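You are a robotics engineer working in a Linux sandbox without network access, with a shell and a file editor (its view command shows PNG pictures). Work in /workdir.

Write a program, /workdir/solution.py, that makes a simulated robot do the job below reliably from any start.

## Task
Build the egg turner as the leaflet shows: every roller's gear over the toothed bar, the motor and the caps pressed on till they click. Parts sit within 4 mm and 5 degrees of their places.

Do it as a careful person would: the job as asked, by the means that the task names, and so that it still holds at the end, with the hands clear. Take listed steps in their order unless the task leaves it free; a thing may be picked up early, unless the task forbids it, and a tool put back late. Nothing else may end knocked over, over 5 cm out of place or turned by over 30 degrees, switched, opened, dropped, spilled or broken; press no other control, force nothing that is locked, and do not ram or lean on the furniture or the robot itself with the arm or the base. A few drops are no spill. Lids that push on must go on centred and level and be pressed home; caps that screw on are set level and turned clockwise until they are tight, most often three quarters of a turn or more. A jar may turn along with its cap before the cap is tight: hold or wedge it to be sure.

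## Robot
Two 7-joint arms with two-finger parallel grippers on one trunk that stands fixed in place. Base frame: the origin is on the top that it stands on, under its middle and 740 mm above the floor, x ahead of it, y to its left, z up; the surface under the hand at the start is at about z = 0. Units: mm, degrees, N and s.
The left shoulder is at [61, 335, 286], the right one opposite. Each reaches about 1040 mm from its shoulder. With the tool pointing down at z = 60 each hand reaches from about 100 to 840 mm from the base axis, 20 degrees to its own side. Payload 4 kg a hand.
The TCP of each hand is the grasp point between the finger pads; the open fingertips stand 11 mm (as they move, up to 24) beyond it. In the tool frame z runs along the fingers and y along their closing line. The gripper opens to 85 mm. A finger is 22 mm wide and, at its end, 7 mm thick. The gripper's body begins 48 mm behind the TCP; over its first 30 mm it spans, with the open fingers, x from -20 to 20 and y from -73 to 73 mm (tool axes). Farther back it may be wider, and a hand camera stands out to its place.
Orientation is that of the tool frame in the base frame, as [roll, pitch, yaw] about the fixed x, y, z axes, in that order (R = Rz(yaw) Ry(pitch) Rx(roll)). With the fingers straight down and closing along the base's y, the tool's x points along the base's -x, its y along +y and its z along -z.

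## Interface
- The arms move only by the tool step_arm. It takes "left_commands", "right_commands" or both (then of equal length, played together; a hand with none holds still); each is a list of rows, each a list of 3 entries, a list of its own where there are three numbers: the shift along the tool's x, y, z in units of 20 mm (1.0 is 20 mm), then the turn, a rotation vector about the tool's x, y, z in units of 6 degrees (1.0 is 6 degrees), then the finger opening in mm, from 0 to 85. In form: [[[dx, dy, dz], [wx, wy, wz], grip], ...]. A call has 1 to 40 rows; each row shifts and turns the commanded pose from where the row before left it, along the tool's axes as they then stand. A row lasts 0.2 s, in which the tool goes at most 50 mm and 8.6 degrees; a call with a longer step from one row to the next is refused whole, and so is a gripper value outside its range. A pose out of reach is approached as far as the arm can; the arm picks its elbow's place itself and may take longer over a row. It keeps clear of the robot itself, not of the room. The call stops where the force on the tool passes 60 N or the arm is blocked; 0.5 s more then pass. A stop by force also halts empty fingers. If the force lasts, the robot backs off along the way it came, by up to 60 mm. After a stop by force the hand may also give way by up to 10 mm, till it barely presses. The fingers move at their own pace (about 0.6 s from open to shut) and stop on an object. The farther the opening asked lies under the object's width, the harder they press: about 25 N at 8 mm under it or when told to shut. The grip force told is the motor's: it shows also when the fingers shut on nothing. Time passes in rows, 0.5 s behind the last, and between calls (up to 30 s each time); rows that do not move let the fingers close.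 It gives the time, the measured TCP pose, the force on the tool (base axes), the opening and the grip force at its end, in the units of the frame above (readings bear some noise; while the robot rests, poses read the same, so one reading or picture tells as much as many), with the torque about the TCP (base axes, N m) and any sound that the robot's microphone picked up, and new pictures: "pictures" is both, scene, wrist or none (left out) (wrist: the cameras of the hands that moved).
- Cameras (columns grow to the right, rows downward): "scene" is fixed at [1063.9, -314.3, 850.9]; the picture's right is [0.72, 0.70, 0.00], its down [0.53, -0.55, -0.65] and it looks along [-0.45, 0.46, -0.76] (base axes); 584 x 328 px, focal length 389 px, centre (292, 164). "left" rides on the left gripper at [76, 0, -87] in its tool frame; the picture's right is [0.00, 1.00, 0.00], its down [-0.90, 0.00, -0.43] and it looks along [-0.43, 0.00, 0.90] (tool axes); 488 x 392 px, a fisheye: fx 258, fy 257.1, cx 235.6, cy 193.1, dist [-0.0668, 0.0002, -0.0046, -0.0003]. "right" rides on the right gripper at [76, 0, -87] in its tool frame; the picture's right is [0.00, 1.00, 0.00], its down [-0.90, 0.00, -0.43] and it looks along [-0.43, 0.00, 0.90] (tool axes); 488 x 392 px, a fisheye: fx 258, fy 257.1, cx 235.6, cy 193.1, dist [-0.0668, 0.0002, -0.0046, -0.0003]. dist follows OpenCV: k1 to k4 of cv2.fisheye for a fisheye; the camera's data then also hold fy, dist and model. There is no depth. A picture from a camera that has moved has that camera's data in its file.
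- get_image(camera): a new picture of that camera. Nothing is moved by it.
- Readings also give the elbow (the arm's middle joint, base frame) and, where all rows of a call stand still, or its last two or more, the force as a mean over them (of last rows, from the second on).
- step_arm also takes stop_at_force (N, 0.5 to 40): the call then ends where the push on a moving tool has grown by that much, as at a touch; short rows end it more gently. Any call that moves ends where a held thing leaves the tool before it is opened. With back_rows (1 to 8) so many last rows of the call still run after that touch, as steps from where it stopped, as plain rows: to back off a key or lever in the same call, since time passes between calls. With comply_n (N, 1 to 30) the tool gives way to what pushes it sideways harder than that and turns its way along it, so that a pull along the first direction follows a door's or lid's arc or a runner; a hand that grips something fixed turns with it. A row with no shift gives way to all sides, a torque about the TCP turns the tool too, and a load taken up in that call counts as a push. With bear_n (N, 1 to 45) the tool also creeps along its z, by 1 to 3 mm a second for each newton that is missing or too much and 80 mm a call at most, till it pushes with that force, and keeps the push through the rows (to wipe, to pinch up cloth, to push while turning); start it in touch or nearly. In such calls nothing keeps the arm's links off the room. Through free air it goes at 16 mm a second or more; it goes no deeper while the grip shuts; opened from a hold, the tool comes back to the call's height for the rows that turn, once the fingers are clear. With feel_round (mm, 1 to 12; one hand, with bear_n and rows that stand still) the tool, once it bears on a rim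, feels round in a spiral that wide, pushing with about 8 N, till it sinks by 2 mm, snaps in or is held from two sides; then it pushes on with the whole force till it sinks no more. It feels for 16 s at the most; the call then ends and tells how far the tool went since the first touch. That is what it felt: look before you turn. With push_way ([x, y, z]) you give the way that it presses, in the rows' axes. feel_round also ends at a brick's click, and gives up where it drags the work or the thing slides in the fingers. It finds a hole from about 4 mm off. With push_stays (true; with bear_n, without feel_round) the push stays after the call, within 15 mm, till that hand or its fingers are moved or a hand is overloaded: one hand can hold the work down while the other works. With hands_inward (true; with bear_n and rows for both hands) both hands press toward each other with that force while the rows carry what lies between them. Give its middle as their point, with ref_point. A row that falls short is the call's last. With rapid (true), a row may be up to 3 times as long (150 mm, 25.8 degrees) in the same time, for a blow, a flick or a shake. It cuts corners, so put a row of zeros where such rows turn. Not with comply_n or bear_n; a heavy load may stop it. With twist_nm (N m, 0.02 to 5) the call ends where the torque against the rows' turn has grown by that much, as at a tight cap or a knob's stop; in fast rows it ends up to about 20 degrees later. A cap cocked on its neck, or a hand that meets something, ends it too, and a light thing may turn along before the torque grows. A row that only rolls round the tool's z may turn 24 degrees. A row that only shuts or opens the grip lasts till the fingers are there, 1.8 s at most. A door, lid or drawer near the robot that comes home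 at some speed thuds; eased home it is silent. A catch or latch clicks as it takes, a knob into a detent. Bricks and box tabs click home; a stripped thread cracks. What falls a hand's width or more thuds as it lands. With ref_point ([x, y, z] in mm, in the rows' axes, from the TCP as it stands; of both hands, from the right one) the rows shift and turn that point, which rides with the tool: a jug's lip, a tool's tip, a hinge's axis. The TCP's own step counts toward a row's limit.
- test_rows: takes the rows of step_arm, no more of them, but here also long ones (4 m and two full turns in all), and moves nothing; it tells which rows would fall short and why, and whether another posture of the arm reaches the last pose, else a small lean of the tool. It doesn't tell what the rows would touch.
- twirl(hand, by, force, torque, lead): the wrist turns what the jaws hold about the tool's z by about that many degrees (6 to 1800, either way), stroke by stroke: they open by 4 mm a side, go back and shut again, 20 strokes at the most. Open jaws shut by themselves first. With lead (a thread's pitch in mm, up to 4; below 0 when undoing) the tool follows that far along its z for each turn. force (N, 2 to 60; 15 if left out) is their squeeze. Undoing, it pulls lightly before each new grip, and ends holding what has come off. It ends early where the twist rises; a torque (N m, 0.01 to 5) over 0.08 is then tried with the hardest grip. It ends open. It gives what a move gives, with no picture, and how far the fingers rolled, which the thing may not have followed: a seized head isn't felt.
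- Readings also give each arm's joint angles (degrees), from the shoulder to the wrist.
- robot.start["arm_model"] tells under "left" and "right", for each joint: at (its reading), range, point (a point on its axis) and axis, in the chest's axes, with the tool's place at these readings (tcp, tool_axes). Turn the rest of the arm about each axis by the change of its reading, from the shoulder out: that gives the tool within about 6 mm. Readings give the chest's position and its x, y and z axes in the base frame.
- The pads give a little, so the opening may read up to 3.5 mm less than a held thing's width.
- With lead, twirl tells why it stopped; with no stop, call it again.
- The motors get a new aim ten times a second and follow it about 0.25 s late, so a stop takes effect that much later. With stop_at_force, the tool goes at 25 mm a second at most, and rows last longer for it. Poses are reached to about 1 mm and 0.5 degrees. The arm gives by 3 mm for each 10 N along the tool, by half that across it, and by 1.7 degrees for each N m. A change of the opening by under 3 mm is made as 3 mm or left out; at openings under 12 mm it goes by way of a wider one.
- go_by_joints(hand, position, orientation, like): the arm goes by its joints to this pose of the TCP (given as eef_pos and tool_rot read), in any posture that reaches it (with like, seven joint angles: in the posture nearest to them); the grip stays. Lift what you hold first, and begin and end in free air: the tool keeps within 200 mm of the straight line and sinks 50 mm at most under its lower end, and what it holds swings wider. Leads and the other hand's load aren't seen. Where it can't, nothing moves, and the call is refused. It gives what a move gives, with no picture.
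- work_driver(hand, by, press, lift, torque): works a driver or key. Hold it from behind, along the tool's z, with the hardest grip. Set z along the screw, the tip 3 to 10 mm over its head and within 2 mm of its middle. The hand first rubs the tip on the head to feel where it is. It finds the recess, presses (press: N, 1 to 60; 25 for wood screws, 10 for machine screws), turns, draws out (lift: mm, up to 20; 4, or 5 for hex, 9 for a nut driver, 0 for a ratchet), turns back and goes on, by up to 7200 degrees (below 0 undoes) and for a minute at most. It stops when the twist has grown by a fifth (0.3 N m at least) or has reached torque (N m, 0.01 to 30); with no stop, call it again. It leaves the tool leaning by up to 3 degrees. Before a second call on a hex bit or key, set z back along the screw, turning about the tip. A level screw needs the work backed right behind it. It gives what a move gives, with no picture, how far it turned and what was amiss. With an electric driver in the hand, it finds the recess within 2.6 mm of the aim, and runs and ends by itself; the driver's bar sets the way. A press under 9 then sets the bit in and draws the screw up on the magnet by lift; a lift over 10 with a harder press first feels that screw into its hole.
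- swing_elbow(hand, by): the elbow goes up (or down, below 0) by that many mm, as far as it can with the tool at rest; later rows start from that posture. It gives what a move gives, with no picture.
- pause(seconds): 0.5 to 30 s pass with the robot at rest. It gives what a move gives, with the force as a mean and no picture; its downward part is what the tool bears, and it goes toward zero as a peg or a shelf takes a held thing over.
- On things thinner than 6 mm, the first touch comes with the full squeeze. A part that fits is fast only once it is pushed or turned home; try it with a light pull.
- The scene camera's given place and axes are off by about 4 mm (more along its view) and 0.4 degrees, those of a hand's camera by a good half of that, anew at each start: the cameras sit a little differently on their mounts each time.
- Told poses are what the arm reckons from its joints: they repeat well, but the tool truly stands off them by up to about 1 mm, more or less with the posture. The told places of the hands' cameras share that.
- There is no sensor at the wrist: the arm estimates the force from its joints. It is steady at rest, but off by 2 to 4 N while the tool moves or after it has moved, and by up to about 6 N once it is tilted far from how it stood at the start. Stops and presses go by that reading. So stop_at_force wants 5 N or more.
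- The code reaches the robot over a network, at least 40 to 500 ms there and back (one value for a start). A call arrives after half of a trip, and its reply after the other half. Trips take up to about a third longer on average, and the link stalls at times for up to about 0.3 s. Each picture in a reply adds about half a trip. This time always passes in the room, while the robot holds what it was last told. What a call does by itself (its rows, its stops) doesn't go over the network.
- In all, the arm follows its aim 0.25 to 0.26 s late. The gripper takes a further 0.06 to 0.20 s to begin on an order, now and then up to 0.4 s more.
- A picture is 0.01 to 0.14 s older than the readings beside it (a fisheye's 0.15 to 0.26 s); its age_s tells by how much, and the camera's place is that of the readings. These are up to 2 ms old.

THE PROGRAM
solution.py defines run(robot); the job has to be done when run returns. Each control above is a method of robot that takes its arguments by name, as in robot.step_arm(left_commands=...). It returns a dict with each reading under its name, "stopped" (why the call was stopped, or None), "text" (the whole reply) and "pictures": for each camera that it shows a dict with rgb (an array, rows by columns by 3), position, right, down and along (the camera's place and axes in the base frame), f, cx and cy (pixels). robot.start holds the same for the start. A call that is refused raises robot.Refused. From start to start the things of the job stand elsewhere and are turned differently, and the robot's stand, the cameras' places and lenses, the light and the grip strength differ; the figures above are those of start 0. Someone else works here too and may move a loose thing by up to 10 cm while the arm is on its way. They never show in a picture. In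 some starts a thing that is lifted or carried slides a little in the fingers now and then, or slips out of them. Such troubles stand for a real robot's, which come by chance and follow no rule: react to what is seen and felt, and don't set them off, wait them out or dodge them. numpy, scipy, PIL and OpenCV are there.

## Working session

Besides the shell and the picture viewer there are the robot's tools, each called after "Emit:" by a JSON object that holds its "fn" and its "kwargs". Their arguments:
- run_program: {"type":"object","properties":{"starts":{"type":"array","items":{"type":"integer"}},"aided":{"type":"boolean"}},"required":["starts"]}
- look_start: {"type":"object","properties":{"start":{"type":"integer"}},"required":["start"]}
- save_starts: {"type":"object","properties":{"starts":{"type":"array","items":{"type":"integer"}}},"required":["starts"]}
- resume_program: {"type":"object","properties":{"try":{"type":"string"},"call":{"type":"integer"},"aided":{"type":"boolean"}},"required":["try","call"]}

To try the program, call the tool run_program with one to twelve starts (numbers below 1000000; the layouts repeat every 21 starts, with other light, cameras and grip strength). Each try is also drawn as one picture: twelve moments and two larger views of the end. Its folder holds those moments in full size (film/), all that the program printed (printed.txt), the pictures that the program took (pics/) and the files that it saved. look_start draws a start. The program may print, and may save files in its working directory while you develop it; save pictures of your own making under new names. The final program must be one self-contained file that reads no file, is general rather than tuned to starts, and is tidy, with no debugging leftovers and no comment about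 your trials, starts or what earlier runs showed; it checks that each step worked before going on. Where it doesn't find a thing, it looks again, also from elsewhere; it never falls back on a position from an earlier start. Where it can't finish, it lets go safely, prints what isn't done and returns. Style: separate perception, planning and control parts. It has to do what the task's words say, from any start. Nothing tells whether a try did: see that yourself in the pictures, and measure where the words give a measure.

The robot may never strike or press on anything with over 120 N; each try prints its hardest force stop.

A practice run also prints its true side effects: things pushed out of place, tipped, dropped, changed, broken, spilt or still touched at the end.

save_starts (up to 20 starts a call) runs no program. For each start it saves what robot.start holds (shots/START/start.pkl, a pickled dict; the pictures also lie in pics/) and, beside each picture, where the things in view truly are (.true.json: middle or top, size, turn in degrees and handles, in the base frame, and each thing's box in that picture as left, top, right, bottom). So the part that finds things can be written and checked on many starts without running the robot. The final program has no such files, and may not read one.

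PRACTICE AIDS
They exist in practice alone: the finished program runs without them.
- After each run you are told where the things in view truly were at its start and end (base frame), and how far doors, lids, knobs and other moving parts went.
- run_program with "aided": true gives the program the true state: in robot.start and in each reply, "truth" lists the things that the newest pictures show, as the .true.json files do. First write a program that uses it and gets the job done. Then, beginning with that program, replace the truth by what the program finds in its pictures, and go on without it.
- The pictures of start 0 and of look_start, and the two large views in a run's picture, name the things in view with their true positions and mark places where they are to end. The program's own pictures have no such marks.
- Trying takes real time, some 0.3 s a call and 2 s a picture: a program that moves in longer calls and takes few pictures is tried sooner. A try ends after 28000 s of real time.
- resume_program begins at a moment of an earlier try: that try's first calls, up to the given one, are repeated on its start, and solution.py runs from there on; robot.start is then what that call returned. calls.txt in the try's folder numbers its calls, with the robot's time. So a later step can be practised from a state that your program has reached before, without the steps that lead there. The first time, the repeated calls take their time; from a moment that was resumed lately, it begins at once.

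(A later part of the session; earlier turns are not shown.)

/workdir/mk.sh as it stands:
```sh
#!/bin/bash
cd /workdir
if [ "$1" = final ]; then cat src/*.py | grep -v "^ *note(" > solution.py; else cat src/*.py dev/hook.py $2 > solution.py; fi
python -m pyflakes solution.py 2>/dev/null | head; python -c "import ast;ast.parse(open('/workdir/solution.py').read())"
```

```bash
cd /workdir; cat src/50_job.py
```

```text
# ======================================================================================
# The job
# ======================================================================================

SURVEY = {"right": (-200, 40), "left": (480, 260)}      # where along y each hand looks over the table
VANTAGES = ((610, 0, 380), (660, -90, 300), (560, 90, 300))     # x, shift along y and height, in turn
KIT = ((BAR, 1), (ROLLER, 6), (KEEPER, 2), (DIVIDER, 2), (DRIVE_ARM, 1), (MOTOR, 1), (CAP, 4))
# How high a part may seem to have stopped and still be let go: it is on its pins or in its slots by then.
LEEWAY = {BAR: 4, ROLLER: 6.5, KEEPER: 8, CAP: 4, MOTOR: 4, DRIVE_ARM: 7, DIVIDER: 7.5}
BAR_SAG = 3.0                   # by how much the held bar's free end may hang lower than it looks
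# Each try to seat a part: by how many steps it is shifted, and how firmly it is put down.
TRIES = ((0, 6), (-1, 10), (1, 10))
TROUBLES_PER_STEP, MOVES_PER_STEP = 12, 40


class Job:
    """Works through the leaflet's steps with one arm at a time, while the other waits aside."""

    def __init__(self, robot):
        self.arms = {side: Arm(robot, side) for side in SHOULDERS}
        self.world, self.active = World(), self.arms["right"]
        self.vantages = itertools.cycle(VANTAGES)
        self.task = None                # the move under way, once its part is in the hand
        self.taken = self.hold = None   # that part's pose in the hand: as it was gripped, and as last seen
        self.slid = False               # whether it has slid there
        self.misses = 0                 # how often it has failed to go into its seat

    @property
    def held(self):
        return self.task and self.task.thing

    # ---- Arms -------------------------------------------------------------------------

    def use(self, side):
        """Give one arm the work space, after the other has left it."""
        arm = self.arms[side]
        if self.active is not arm:
            self.active.travel(self.active.park_pose)
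        self.active = arm
        if abs(arm.joints[2]) > 70 and self.held is None:
            arm.unwind()
        return arm

    def sides(self):
        """What it costs to use each arm."""
        return {side: 0.0 if arm is self.active else 1.5 for side, arm in self.arms.items()}

    # ---- Looking ----------------------------------------------------------------------

    def look_over(self, side, vantage):
        """One hand's views of its half of the table."""
        arm, (x, along, height) = self.use(side), vantage
        return [arm.look(pulled_in(side, camera_pose((x, y + along, height), 0, 12)), grip=85) for y in SURVEY[side]]

    def get_ready(self):
        """Bring both arms into a plain posture, and find the cameras' seats and the kit."""
        for arm in self.arms.values():
            arm.unwind()
        vantage, views = next(self.vantages), []
        for side in SURVEY:
            own = self.look_over(side, vantage)
            self.calibrate(own)
            for view in own:
                view.mount = self.active.mount
            views += own
        self.take_stock(views)
        return True

    def calibrate(self, views):
        """Find how the camera sits on the active hand, from close views of the frame."""
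        arm, frame = self.active, find_base(views, self.world, FRAME)
        if frame is None:
            raise Trouble("the frame isn't in sight")
        middle = frame[:3, 3] + (0, 0, 120)
        poses = [hand_pose(middle, yaw) for yaw in (-60, 20, 100)] + [camera_pose(middle + (-100, 0, 130), 0, 35)]
        close = [arm.look(pulled_in(arm.side, pose)) for pose in poses]
        mount, frame = fit_mount(close, frame)
        if not all(convincing(fit_outline([view], FRAME, frame, np.full(6, 0.3), (), (2,))) for view in close):
            raise Trouble("the views of the frame don't agree")
        arm.mount, self.world.frame = mount, frame

    def take_stock(self, views):
        """Find the frame, the board and all loose parts anew."""
        world = self.world
        world.loose = []
        for kind in (FRAME, BOARD):
            pose = find_base(views, world, kind)
            if pose is None:
                raise Trouble(f"the {kind.name} isn't in sight")
            setattr(world, kind.name, pose)
        for kind, count in KIT:
            count -= len(world.in_frame(kind))
            if count:
                world.loose += [Thing(kind, fit.pose) for fit in search(views, world, kind, count, world.area())]

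    def survey(self):
        """Look over the whole table again, each time from other places."""
        vantage, sides = next(self.vantages), self.sides()
        self.take_stock([view for side in sorted(sides, key=sides.get) for view in self.look_over(side, vantage)])

    def examine(self, thing, side, yaw):
        """Look closely at a loose part, and follow it if it has been moved."""
        arm, small = self.use(side), thing.kind in (CAP, MOTOR)
        for _ in range(3):
            target = thing.pose[:3, 3]
            stations = ((150, 30, 25), (160, 0, -25)) if small else ((230, 20, 55), (210, 15, -55))
            views = [arm.look(look_pose(side, target, yaw, *station), grip=85) for station in stations]
            fit = refind(views, self.world, thing)
            if fit is None:
                views.append(arm.look(look_pose(side, target, bearing(side, thing.pose), 300, 10)))
                fit = refind(views, self.world, thing)
            if fit is None:
                break
            thing.pose = fit.pose
            if np.linalg.norm(fit.pose[:3, 3] - target) < 25:
                return views
        self.world.loose.remove(thing)
        raise Trouble(f"a {thing.kind.name} isn't where it was")

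    def watch_frame(self, views):
        """Bring the frame's pose up to date. Where close views leave a doubt, one from high up decides."""
        arm, world = self.active, self.world
        fit = track_frame(views, world, [(self.held.kind.shape, arm.pose @ self.hold)] if self.task else [])
        if not certain(fit):
            note("frame in doubt", fit)
            back, above = arm.pose, camera_pose(world.frame[:3, 3] + (50, 0, 340), 0, 5)
            pose = find_base([arm.look(pulled_in(arm.side, above))], world, FRAME)
            if pose is None:
                raise Trouble("the frame isn't in sight")
            if offset(FRAME, pose, fit.pose) > 4:
                world.frame = pose
                raise Trouble("the frame isn't where it was")
            arm.travel(back)
        world.frame = fit.pose

    def watch_held(self, view):
        """Bring the held part's pose in the hand up to date."""
        fit, slid = fit_held(view, self.held.kind, self.taken, self.world.scene())
        note("held", fit, "SLID" * slid, six_of(inverse(self.taken) @ fit.pose))
        if fit.support < 0.4:
            raise Trouble(f"the {self.held.kind.name} isn't in the hand as it was")
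        self.hold = fit.pose
        if slid:
            self.taken, self.slid = fit.pose, True

    def side_views(self, target):
        """Look at a point of the frame from over the frame's middle and from straight above."""
        arm, yaw = self.active, yaw_of(self.active.pose)
        inward = np.sign(target[:2] @ heading(yaw - yaw_of(self.world.frame) - 90) + 1e-6)
        views = [arm.look(look_pose(arm.side, apply(self.world.frame, target), yaw, 200, 20, aside * inward), grip=85)
                 for aside in (110, -15)]
        self.watch_frame(views)
        return views

    def check(self, thing):
        """Look whether a part sits in its seat; if it doesn't, it counts as loose again."""
        world = self.world
        fit = fit_seated(self.side_views(thing.pose[:3, 3]), world, thing)
        note("check " + thing.kind.name, fit, *end_shifts(thing.kind, fit.pose, world.frame @ thing.seat))
        if fit.score < 0.75 or not sits(world, thing, fit):
            world.unfit(thing, fit.pose)
            raise Trouble(f"a {thing.kind.name} doesn't sit in its place")
        thing.pose = slid_along(world, thing, fit)

    def review(self, *kinds):
        """Look whether all parts of some kinds still sit in their seats."""
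        world, views = self.world, self.side_views(np.array([30.0, 0.0, 80.0]))
        for thing in [thing for kind in kinds for thing in world.in_frame(kind)]:
            fit = fit_seated(views, world, thing)
            note("review " + thing.kind.name, fit, *end_shifts(thing.kind, fit.pose, world.frame @ thing.seat))
            if not sits(world, thing, fit):
                self.check(thing)

    # ---- Handling ---------------------------------------------------------------------

    def choose(self, things, seats):
        """Choose the next of some loose parts and look at it. One that has been handled comes first."""
        plans = [plan for thing in things for plan in [plan_seating(self.world, thing, seats, self.sides())] if plan]
        if plans and not things[-1].disturbed:
            move = min(plans, key=lambda plan: plan[0])[1]
        else:
            move = plan_move(self.world, things[-1], seats, self.sides())
        if move:
            return move.thing, self.examine(move.thing, move.side, yaw_of(move.thing.pose @ move.grasp.hold))
        side = nearer_side(things[-1].pose)
        return things[-1], self.examine(things[-1], side, bearing(side, things[-1].pose))

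    def plan(self, thing, seats, views):
        """Plan a part's move; the hand that is to make it takes its own look first."""
        side = self.active.side
        move = plan_move(self.world, thing, seats, self.sides())
        if move and move.side != side:
            views = self.examine(thing, move.side, yaw_of(thing.pose @ move.grasp.hold))
            move = plan_move(self.world, thing, seats, {move.side: 0.0, side: 50.0})
        if move is None:
            self.world.loose.remove(thing)
            raise Trouble(f"there is no way to take the {thing.kind.name}")
        return move, views

    def grip(self, arm, hand, grasp, name):
        """Bring an arm's open fingers round a part and shut them. Tells the hand's pose as they began to shut."""
        if arm.feel(hand) > 2.5:
            raise Trouble(f"the fingers met something over the {name}")
        before = arm.pose
        arm.move(grip=0, still=1)
        if not grasp.width - 4.5 < arm.opening < grasp.width + 3:
            arm.move(grip=max(grasp.opening, arm.opening + 6), still=1)
            raise Trouble(f"the fingers didn't shut on the {name}")
        return before

    def pick(self, move, views):
        """Look once more from just over the part, take it and lift it."""
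        arm, thing, grasp = self.use(move.side), move.thing, move.grasp
        top = apply(thing.pose, thing.kind.shape.corners)[:, 2].max()
        hand = thing.pose @ grasp.hold
        rise = top + 8 - apply(hand, gripper_shape(int(grasp.opening)).corners)[:, 2].min()
        view = arm.look(shift(z=rise) @ hand, grip=grasp.opening)
        pose = confirm(views, view, self.world, thing)
        if pose is None:
            raise Trouble(f"the {thing.kind.name} has been moved")
        thing.pose, hand = pose, pose @ grasp.hold
        arm.move(shift(z=rise - 3) @ hand)
        thing.tried += (hand,)
        before = self.grip(arm, hand, grasp, thing.kind.name)
        self.task, self.slid, self.misses, thing.tried = move, False, 0, ()
        self.taken = self.hold = gripped(thing.kind, grasp, inverse(before) @ thing.pose)
        self.world.loose.remove(thing)
        arm.go(shift(z=20) @ arm.pose, pace=7)

    def let_go(self, opening):
        """Open a little and draw the fingers straight up."""
        arm, thing, self.task = self.active, self.held, None
        thing.pose, thing.disturbed = arm.pose @ self.hold, True
        self.world.loose.append(thing)
        arm.move(grip=opening, still=1)
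        arm.move(shift(z=25) @ arm.pose, pace=8)

    def set_down(self, goal):
        arm, thing, hand = self.active, self.held, goal @ inverse(self.hold)
        arm.travel(shift(z=20) @ hand)
        arm.feel(hand, pace=2.5)
        self.let_go(self.task.grasp.opening)
        if tilt_of(thing.pose) < 45:
            thing.pose = fallen(self.world, thing)

    def hand_over(self):
        """Hold the part out to the other hand, and let go of it once that has it."""
        giver, move, onward = self.active, self.task, self.task.onward
        taker, kind = self.arms[onward.side], move.thing.kind
        self.watch_held(giver.look(move.goal @ inverse(self.hold)))
        part, back = giver.pose @ self.hold, shift(z=-45)
        hand = part @ onward.grasp.hold
        try:
            taker.travel(hand @ back, grip=onward.grasp.opening + 6)
            before = self.grip(taker, hand, onward.grasp, kind.name)
        except Trouble:
            taker.withdraw(back)
            raise
        giver.move(grip=move.grasp.opening, still=1)
        self.active, self.task, self.slid, self.misses = taker, onward, True, 0
        self.taken = self.hold = gripped(kind, onward.grasp, inverse(before) @ part)
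        giver.withdraw(back)

    def line_up(self, goal):
        """Hold the part over a place in the frame and look at both, till they agree."""
        arm, kind = self.active, self.held.kind
        lift = shift(z=68 - apply(goal, kind.shape.corners)[:, 2].min())
        for arrived in (False, True, True):
            hand = self.world.frame @ goal @ inverse(self.hold)
            if not reaches(arm.side, hand, margin=8):
                self.misses = len(TRIES)
                raise Trouble(f"the {kind.name} can't be brought to its place as it is held")
            if kind in (CAP, MOTOR) and not arrived:
                hanging = (lift @ hand)[2, 3] - self.world.frame[2, 3] - 68
                arm.go(*low_route(self.world, arm.side, arm.pose, lift @ hand, hanging))
            view = arm.look(lift @ hand, direct=arrived or kind in (CAP, MOTOR))
            self.watch_held(view)
            self.watch_frame([view])
            if offset(kind, view.hand @ self.hold, lift @ self.world.frame @ goal) < 3:
                break

    def lower(self, goal):
        """Bring the held part down into its seat. Tells how high over that it came to rest.

        A part that has slid in the fingers is known less well, so the hand feels deeper for its seat.
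        """
        arm, thing, kind = self.active, self.held, self.held.kind
        steps, force = TRIES[thing.descents % len(TRIES)]
        self.line_up(goal)
        thing.descents += 1
        way = way_in(kind, goal, self.hold, steps)
        over, *way, hand = (self.world.frame @ pose @ inverse(self.hold) for pose in way)
        beyond = 5.0 if self.slid else 0.5
        arm.go(over, way[0], still=1, pace=5, stop_at_force=10)
        for pose in way[1:]:
            arm.feel(pose, 10, pace=2.5)
        gap = arm.feel(shift(z=-beyond) @ hand, force, pace=2.5) - beyond
        note("down " + kind.name, (arm.pose - hand)[:3, 3], arm.force, arm.reply["stopped"] is not None)
        return gap

    def press_home(self, thing):
        """Press a cap or the motor with the fingertips. Tells whether it has clicked or is down."""
        arm, clicks = self.active, self.active.clicks
        opening, top = (20, MOTOR_TOP) if thing.kind is MOTOR else (0, CAP.shape.high[2])
        place = apply(self.world.frame @ thing.seat, (0, 0, top + fingertip(opening)))
        hand = hand_pose(place, yaw_of(arm.pose))
        arm.go(shift(z=30) @ hand)
        arm.go(shift(z=14) @ hand, grip=opening, still=5)
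        arm.feel(shift(z=-3) @ hand)
        note("touch", arm.pose[2, 3] - place[2])
        arm.press((25, 35, 45))
        gap = arm.pose[2, 3] - place[2]
        note("pushed", gap, arm.clicks - clicks, arm.force)
        arm.move(shift(z=25) @ arm.pose, pace=8)
        return arm.clicks > clicks or abs(gap) < 1.5

    def insert(self):
        """Put the held part into its seat, and press it on if it is to click."""
        arm, move, world = self.active, self.task, self.world
        thing, clicks = move.thing, arm.clicks
        gap = self.lower(move.goal)
        if thing.kind in (CAP, MOTOR):
            if gap > 5.5:
                arm.press((10,), feel_round=3)
            if arm.clicks == clicks:
                arm.press((14, 20, 26))
            gap = (arm.pose @ self.hold - world.frame @ move.goal)[2, 3]
            note("pressed", arm.clicks - clicks, gap, arm.force)
        elif gap < LEEWAY[thing.kind]:
            fit, _ = fit_held(arm.look(), thing.kind, self.hold, world.scene())
            if convincing(fit):
                gap = overhang(thing.kind, arm.pose @ fit.pose, world.frame @ move.goal) - BAR_SAG * (thing.kind is BAR)
            note("gap", gap, fit)
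        clicked = arm.clicks > clicks and thing.kind in (CAP, MOTOR)
        if gap > LEEWAY[thing.kind] and not clicked:
            raise Trouble(f"the {thing.kind.name} didn't go down into its place")
        self.let_go(arm.opening + (4 if thing.kind is ROLLER else 8))
        self.finish(thing, move.seat, clicked)

    def finish(self, thing, seat, clicked):
        """Count a part as fitted once it has clicked or is seen in its seat; press it if it has yet to click."""
        self.world.fit(thing, seat)
        if not clicked:
            self.check(thing)
            if thing.kind in (CAP, MOTOR) and not self.press_home(thing):
                self.world.unfit(thing, self.world.frame @ thing.pose)
                raise Trouble(f"the {thing.kind.name} didn't click")

    def centre_bar(self):
        """Find the bar's pin, and slide the bar back by its tower if the rollers have shifted it."""
        world, bar = self.world, self.world.in_frame(BAR)[0]
        tower = apply(bar.seat, (BAR_PIN_X, 0, 20))
        arm = self.use(nearer_side(world.frame @ shift(*tower)))
        fit = fit_slider(self.side_views(tower), world, bar)
        note("bar", fit, slid_along(world, bar, fit)[0, 3] - bar.seat[0, 3])
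        if convincing(fit):
            bar.pose = slid_along(world, bar, fit)
        if apart(bar.pose, bar.seat) < 2.5:
            return True
        grasp = max(grasps(bar), key=lambda grasp: reaches(arm.side, world.frame @ bar.pose @ grasp.hold))
        hand = world.frame @ bar.pose @ grasp.hold
        arm.travel(shift(z=45) @ hand, grip=grasp.width + 9)
        self.grip(arm, hand, grasp, BAR.name)
        arm.feel(shift(*(world.frame @ (bar.seat - bar.pose))[:3, 3]) @ arm.pose, pace=1)
        arm.move(grip=grasp.width + 9, still=1)
        arm.move(shift(z=45) @ arm.pose, pace=8)
        bar.pose = bar.seat
        return False

    def recover(self):
        """After a trouble: get the hand clear, and find out whether it still holds its part."""
        arm, move = self.active, self.task
        if move:
            self.misses += 1
            if arm.opening < max(move.grasp.width - 4.5, 1.5):
                self.let_go(move.grasp.opening)
                move.thing.pose = fallen(self.world, move.thing)
        arm.move(shift(z=15) @ arm.pose, pace=5)
        arm.move(raised(arm.pose))

    def retire(self):
        """Put down what is still held, and take the hand clear of the work."""
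        with contextlib.suppress(Trouble):
            if self.task:
                self.set_down(plan_putting_aside(self.world, self.task, self.hold))
        with contextlib.suppress(Trouble):
            if self.task:
                self.active.feel(shift(z=-200) @ self.active.pose)
                self.let_go(self.task.grasp.opening)
            self.active.travel(self.active.park_pose)

    # ---- Steps ------------------------------------------------------------------------

    def advance(self, kind):
        """Bring one part of a kind into a seat, or nearer to that. Tells whether all of them sit."""
        world, seats = self.world, open_seats(self.world, kind)
        if not seats:
            if kind in (ROLLER, KEEPER):
                self.review(kind)
            return True
        if self.task is None:
            if not world.spare(kind):
                self.survey()
            if not world.spare(kind):
                raise Trouble(f"no {kind.name} is in sight")
            thing, views = self.choose(world.spare(kind), seats)
            seat = seat_under(world, thing, seats)
            if seat is not None:
                self.finish(thing, seat, clicked=False)
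                return False
            self.pick(*self.plan(thing, seats, views))
        if self.misses >= len(TRIES):
            self.set_down(plan_putting_aside(world, self.task, self.hold))
        elif self.task.onward:
            self.hand_over()
        elif self.task.seat is None:
            self.set_down(self.task.goal)
        else:
            self.insert()
        return False

    def conclude(self):
        """See to the last two kinds of parts, which nothing holds down. Tells whether they sit."""
        if not (self.advance(DRIVE_ARM) and self.advance(DIVIDER)):
            return False
        self.review(DRIVE_ARM, DIVIDER)
        return True

    def persist(self, action, *arguments):
        """Repeat an action till it tells that it is done, backing off after each trouble."""
        troubles = 0
        for _ in range(MOVES_PER_STEP):
            try:
                if action(*arguments):
                    return
            except Trouble as trouble:
                print(f"Trouble: {trouble}.")
                self.recover()
                troubles += 1
                if troubles == TROUBLES_PER_STEP:
                    break
        raise Trouble("a step has failed too often")

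    def run(self):
        try:
            self.persist(self.get_ready)
            for kind in (BAR, ROLLER, KEEPER, CAP, MOTOR):
                self.persist(self.advance, kind)
            self.persist(self.centre_bar)
            self.persist(self.conclude)
            print("The egg turner is built.")
        except Trouble as trouble:
            missing = [(len(seats) - len(self.world.in_frame(kind)), kind.name) for kind, seats in SEATS.items()]
            print(f"Not done, as {trouble}. Still to be fitted:",
                  ", ".join(f"{count} x {name}" for count, name in missing if count) or "nothing")
        finally:
            self.retire()


def run(robot):
    Job(robot).run()
```

```bash
cd /workdir; cat src/40_control.py; cat dev/drop2_hook.py
```

```text
# ======================================================================================
# Control
# ======================================================================================

STIFFNESS = 2.1                 # of an arm that presses down, in N per mm


class Trouble(Exception):
    """A step didn't go as planned; the job backs off, looks and tries again."""


class Arm:
    """One arm with its gripper and its camera.

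    Rows build on the pose last commanded, which the robot doesn't tell. aim is the arm's own
    account of it; each arrival, which scatters a little, corrects that account by a share.
    """

    def __init__(self, robot, side):
        self.robot, self.side = robot, side
        self.grip, self.clicks = 85.0, 0
        self._read(robot.start)
        self._forget_aim()
        picture = robot.start["pictures"][side]
        axes = Rotation.from_matrix(np.transpose([picture[k] for k in ("right", "down", "along")])).as_matrix()
        self.mount, self.gain = inverse(self.pose) @ pose_of(axes, picture["position"]), exposure_gain(picture)

    def _read(self, reply):
        self.reply = reply
        rotation = Rotation.from_euler("xyz", reply[self.side + "_tool_rot"], degrees=True)
        self.pose = pose_of(rotation.as_matrix(), reply[self.side + "_eef_pos"])
        self.opening = reply[self.side + "_grip_width"]
        self.force = np.asarray(reply[self.side + "_force"], float)
        self.joints = np.asarray(reply[self.side + "_joint angles"], float)
        sounds = [line for line in reply["text"].lower().splitlines() if line.startswith("heard")]
        self.clicks += any(word in line for line in sounds for word in ("click", "snap"))

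    def _forget_aim(self):
        self.aim, self.arrivals = self.pose, 0

    def _rows(self, way, pace):
        rows, last = [], self.aim
        for pose in way:
            step = six_of(inverse(last) @ pose)
            count = max(1, int(np.ceil(max(np.linalg.norm(step[:3]) / pace, np.linalg.norm(step[3:]) / 8.4))))
            for k in range(count):
                along = nudge(step * k / count)[:3, :3].T @ step[:3]
                rows.append([(along / count / 20).tolist(), (step[3:] / count / 6).tolist(), self.grip])
            last = pose
        return rows

    def move(self, *way, grip=None, still=0, pace=48.0, **options):
        """Go through the poses in straight lines. Tells why the robot stopped, if it did."""
        self.grip = self.grip if grip is None else float(np.clip(grip, 0, 85))
        rows = self._rows(way, pace) + [[[0, 0, 0], [0, 0, 0], self.grip]] * still
        self.aim = way[-1] if way else self.aim
        while rows:
            batch, rows = rows[:40], rows[40:]
            wanted = {k: v for k, v in options.items() if k != "pictures" or not rows}
            try:
                self._read(self.robot.step_arm(**{self.side + "_commands": batch}, **wanted))
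            except self.robot.Refused as refusal:
                self._forget_aim()
                raise Trouble(f"the {self.side} arm refused a move: {refusal}") from refusal
            if self.reply["stopped"]:
                self._forget_aim()
                return self.reply["stopped"]
        return None

    def miss(self, goal):
        """How far the tool is from a goal; a degree counts as two millimetres."""
        return float(np.linalg.norm(six_of(inverse(goal) @ self.pose) * (1, 1, 1, 2, 2, 2)))

    def go(self, *way, **options):
        """A move through free air, which has to arrive."""
        stopped = self.move(*way, **options)
        if way and not stopped and self.miss(way[-1]) > 4:
            self._forget_aim()
            stopped = self.move(way[-1], **options)
        if stopped or (way and self.miss(way[-1]) > 6):
            self._forget_aim()
            raise Trouble(f"the {self.side} arm didn't arrive: {stopped or 'it fell short'}")
        if way:
            self.arrivals += 1
            self.aim = self.aim @ nudge(max(0.25, 1 / self.arrivals) * six_of(inverse(self.aim) @ self.pose))

    def travel(self, goal, **options):
        """Up, across at a clear height and down again."""
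        start, end = raised(self.pose), raised(goal)
        way = [start, start] if start[2, 3] > self.pose[2, 3] + 1 else []
        way += route(self.side, start, end)
        self.go(*way, *([end, goal] if end[2, 3] > goal[2, 3] + 1 else []), **options)

    def withdraw(self, back):
        """Draw the fingers back in the tool's own axes, and go aside."""
        self.move(self.pose @ back, pace=8)
        self.travel(self.park_pose)

    def view(self):
        return View(self.reply["pictures"][self.side], self.pose, self.mount, self.opening, self.gain)

    def look(self, goal=None, direct=False, **options):
        """Come to rest, at a goal if there is one, and take a picture."""
        if goal is None or direct:
            self.go(*([] if goal is None else [goal]), still=3, pictures="wrist", **options)
        else:
            self.travel(goal, still=3, pictures="wrist", **options)
        return self.view()

    def unwind(self):
        """Go aside by the joints, into the plain posture with the elbow up; failing that, by rows."""
        goal = self.park_pose
        sign, outward = (-1 if self.side == "left" else 1), bearing(self.side, goal)
        like = [sign * outward, 25, 0, 90, 0, 65, sign * wrap(yaw_of(goal) - outward)]
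        orientation = Rotation.from_matrix(goal[:3, :3]).as_euler("xyz", degrees=True)
        self.go(raised(self.pose, 230))
        try:
            self._read(self.robot.go_by_joints(hand=self.side, position=goal[:3, 3].tolist(),
                                               orientation=orientation.tolist(), like=like))
            self._forget_aim()
        except self.robot.Refused:
            self.travel(goal)

    @property
    def park_pose(self):
        return hand_pose((480, 480 if self.side == "left" else -480, 280), 0)

    def feel(self, goal, force=6.0, pace=4.0, **options):
        """Move slowly toward a goal till something is touched. Tells how far over the goal it ended."""
        self.move(goal, stop_at_force=force, pace=pace, still=1, **options)
        return self.pose[2, 3] - goal[2, 3]

    def press(self, forces, **options):
        """Bear down with one force after the other till a click is heard; then ease off."""
        clicks = self.clicks
        for force in forces:
            stopped = self.move(still=8, bear_n=force, push_way=(-self.pose[2, :3]).tolist(), **options)
            if stopped or self.clicks > clicks:
                break
        self._forget_aim()
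        self.move(shift(z=max(0.0, self.force[2] - 3) / STIFFNESS) @ self.pose, pace=5)
        self._forget_aim()




# ---- dev: drops on purpose, during the first rise ----
_DROP=dict(rng=None,left={})
_CHANCE={BAR:1,ROLLER:2,KEEPER:1,CAP:2,MOTOR:1,DRIVE_ARM:1,DIVIDER:1}
_insert=Job.insert
def _ins(s):
    arm,kind=s.active,s.held.kind
    if _DROP['rng'] is None: _DROP['rng']=np.random.default_rng(int(abs(arm.robot.start['left_eef_pos'][0])*10+abs(arm.robot.start['right_eef_pos'][1])*1000)+1);_DROP['left']=dict(_CHANCE)
    rng=_DROP['rng']
    if s.misses==0 and not s.slid and _DROP['left'][kind]>0 and (kind not in (ROLLER,CAP) or rng.random()<0.6):
        _DROP['left'][kind]-=1
        hand=s.world.frame@s.task.goal@inverse(s.hold)
        if kind in (CAP,MOTOR):
            lift=shift(z=68-apply(s.task.goal,kind.shape.corners)[:,2].min())
            way=low_route(s.world,arm.side,arm.pose,lift@hand,(lift@hand)[2,3]-s.world.frame[2,3]-68)
        else:
            start,end=raised(arm.pose),raised(hand);way=[start,start]+route(arm.side,start,end)
        rows=arm._rows(way,48)
        k=int(rng.integers(0,max(1,min(10,len(rows)-3))));rows=rows[:k+3]
        for r in rows[k:]: r[2]=min(85,s.task.grasp.width+rng.choice([4,12]))
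        arm._read(arm.robot.step_arm(**{arm.side+'_commands':rows}));arm._forget_aim()
        arm.move(grip=min(85,s.task.grasp.width+12),still=2)
        arm.move(grip=0,still=1)
        print('  DROP',kind.name,'row',k,np.round(arm.pose[:3,3]))
        raise Trouble('dropped')
    return _insert(s)
Job.insert=_ins

_persist=Job.persist
def _per(s,action,*a):
    try: _persist(s,action,*a)
    except Trouble as t:
        print('GAVE UP',action.__name__,[x.name for x in a])
        if s.task: s.retire()
        if a and a[0] in (BAR,MOTOR):
            th=Thing(a[0],None);s.world.loose=[t for t in s.world.loose if t.kind is not a[0]]+[th];s.world.fit(th,SEATS[a[0]][0])
            _DROP['skip']=True
Job.persist=_per
_cb=Job.centre_bar
Job.centre_bar=lambda s: True if _DROP.get('skip') else _cb(s)
_cc=Job.conclude
Job.conclude=lambda s: s.advance(DIVIDER) if _DROP.get('skip') else _cc(s)
```

```bash
cd /workdir; ./mk.sh final; python dev/lint.py; awk 'length>120' solution.py; grep -n "note(\|truth\|_DROP\|pickle\|open(" solution.py; wc -l solution.py; cp solution.py dev/final_v2.py
```

```text
unused top ['run']
Shape []; Kind []; View []; Marks []; Fit []; TopMap []; Thing []; World []; Grasp []; Move []; Trouble []; Arm []; Job []; 
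2088 solution.py
```

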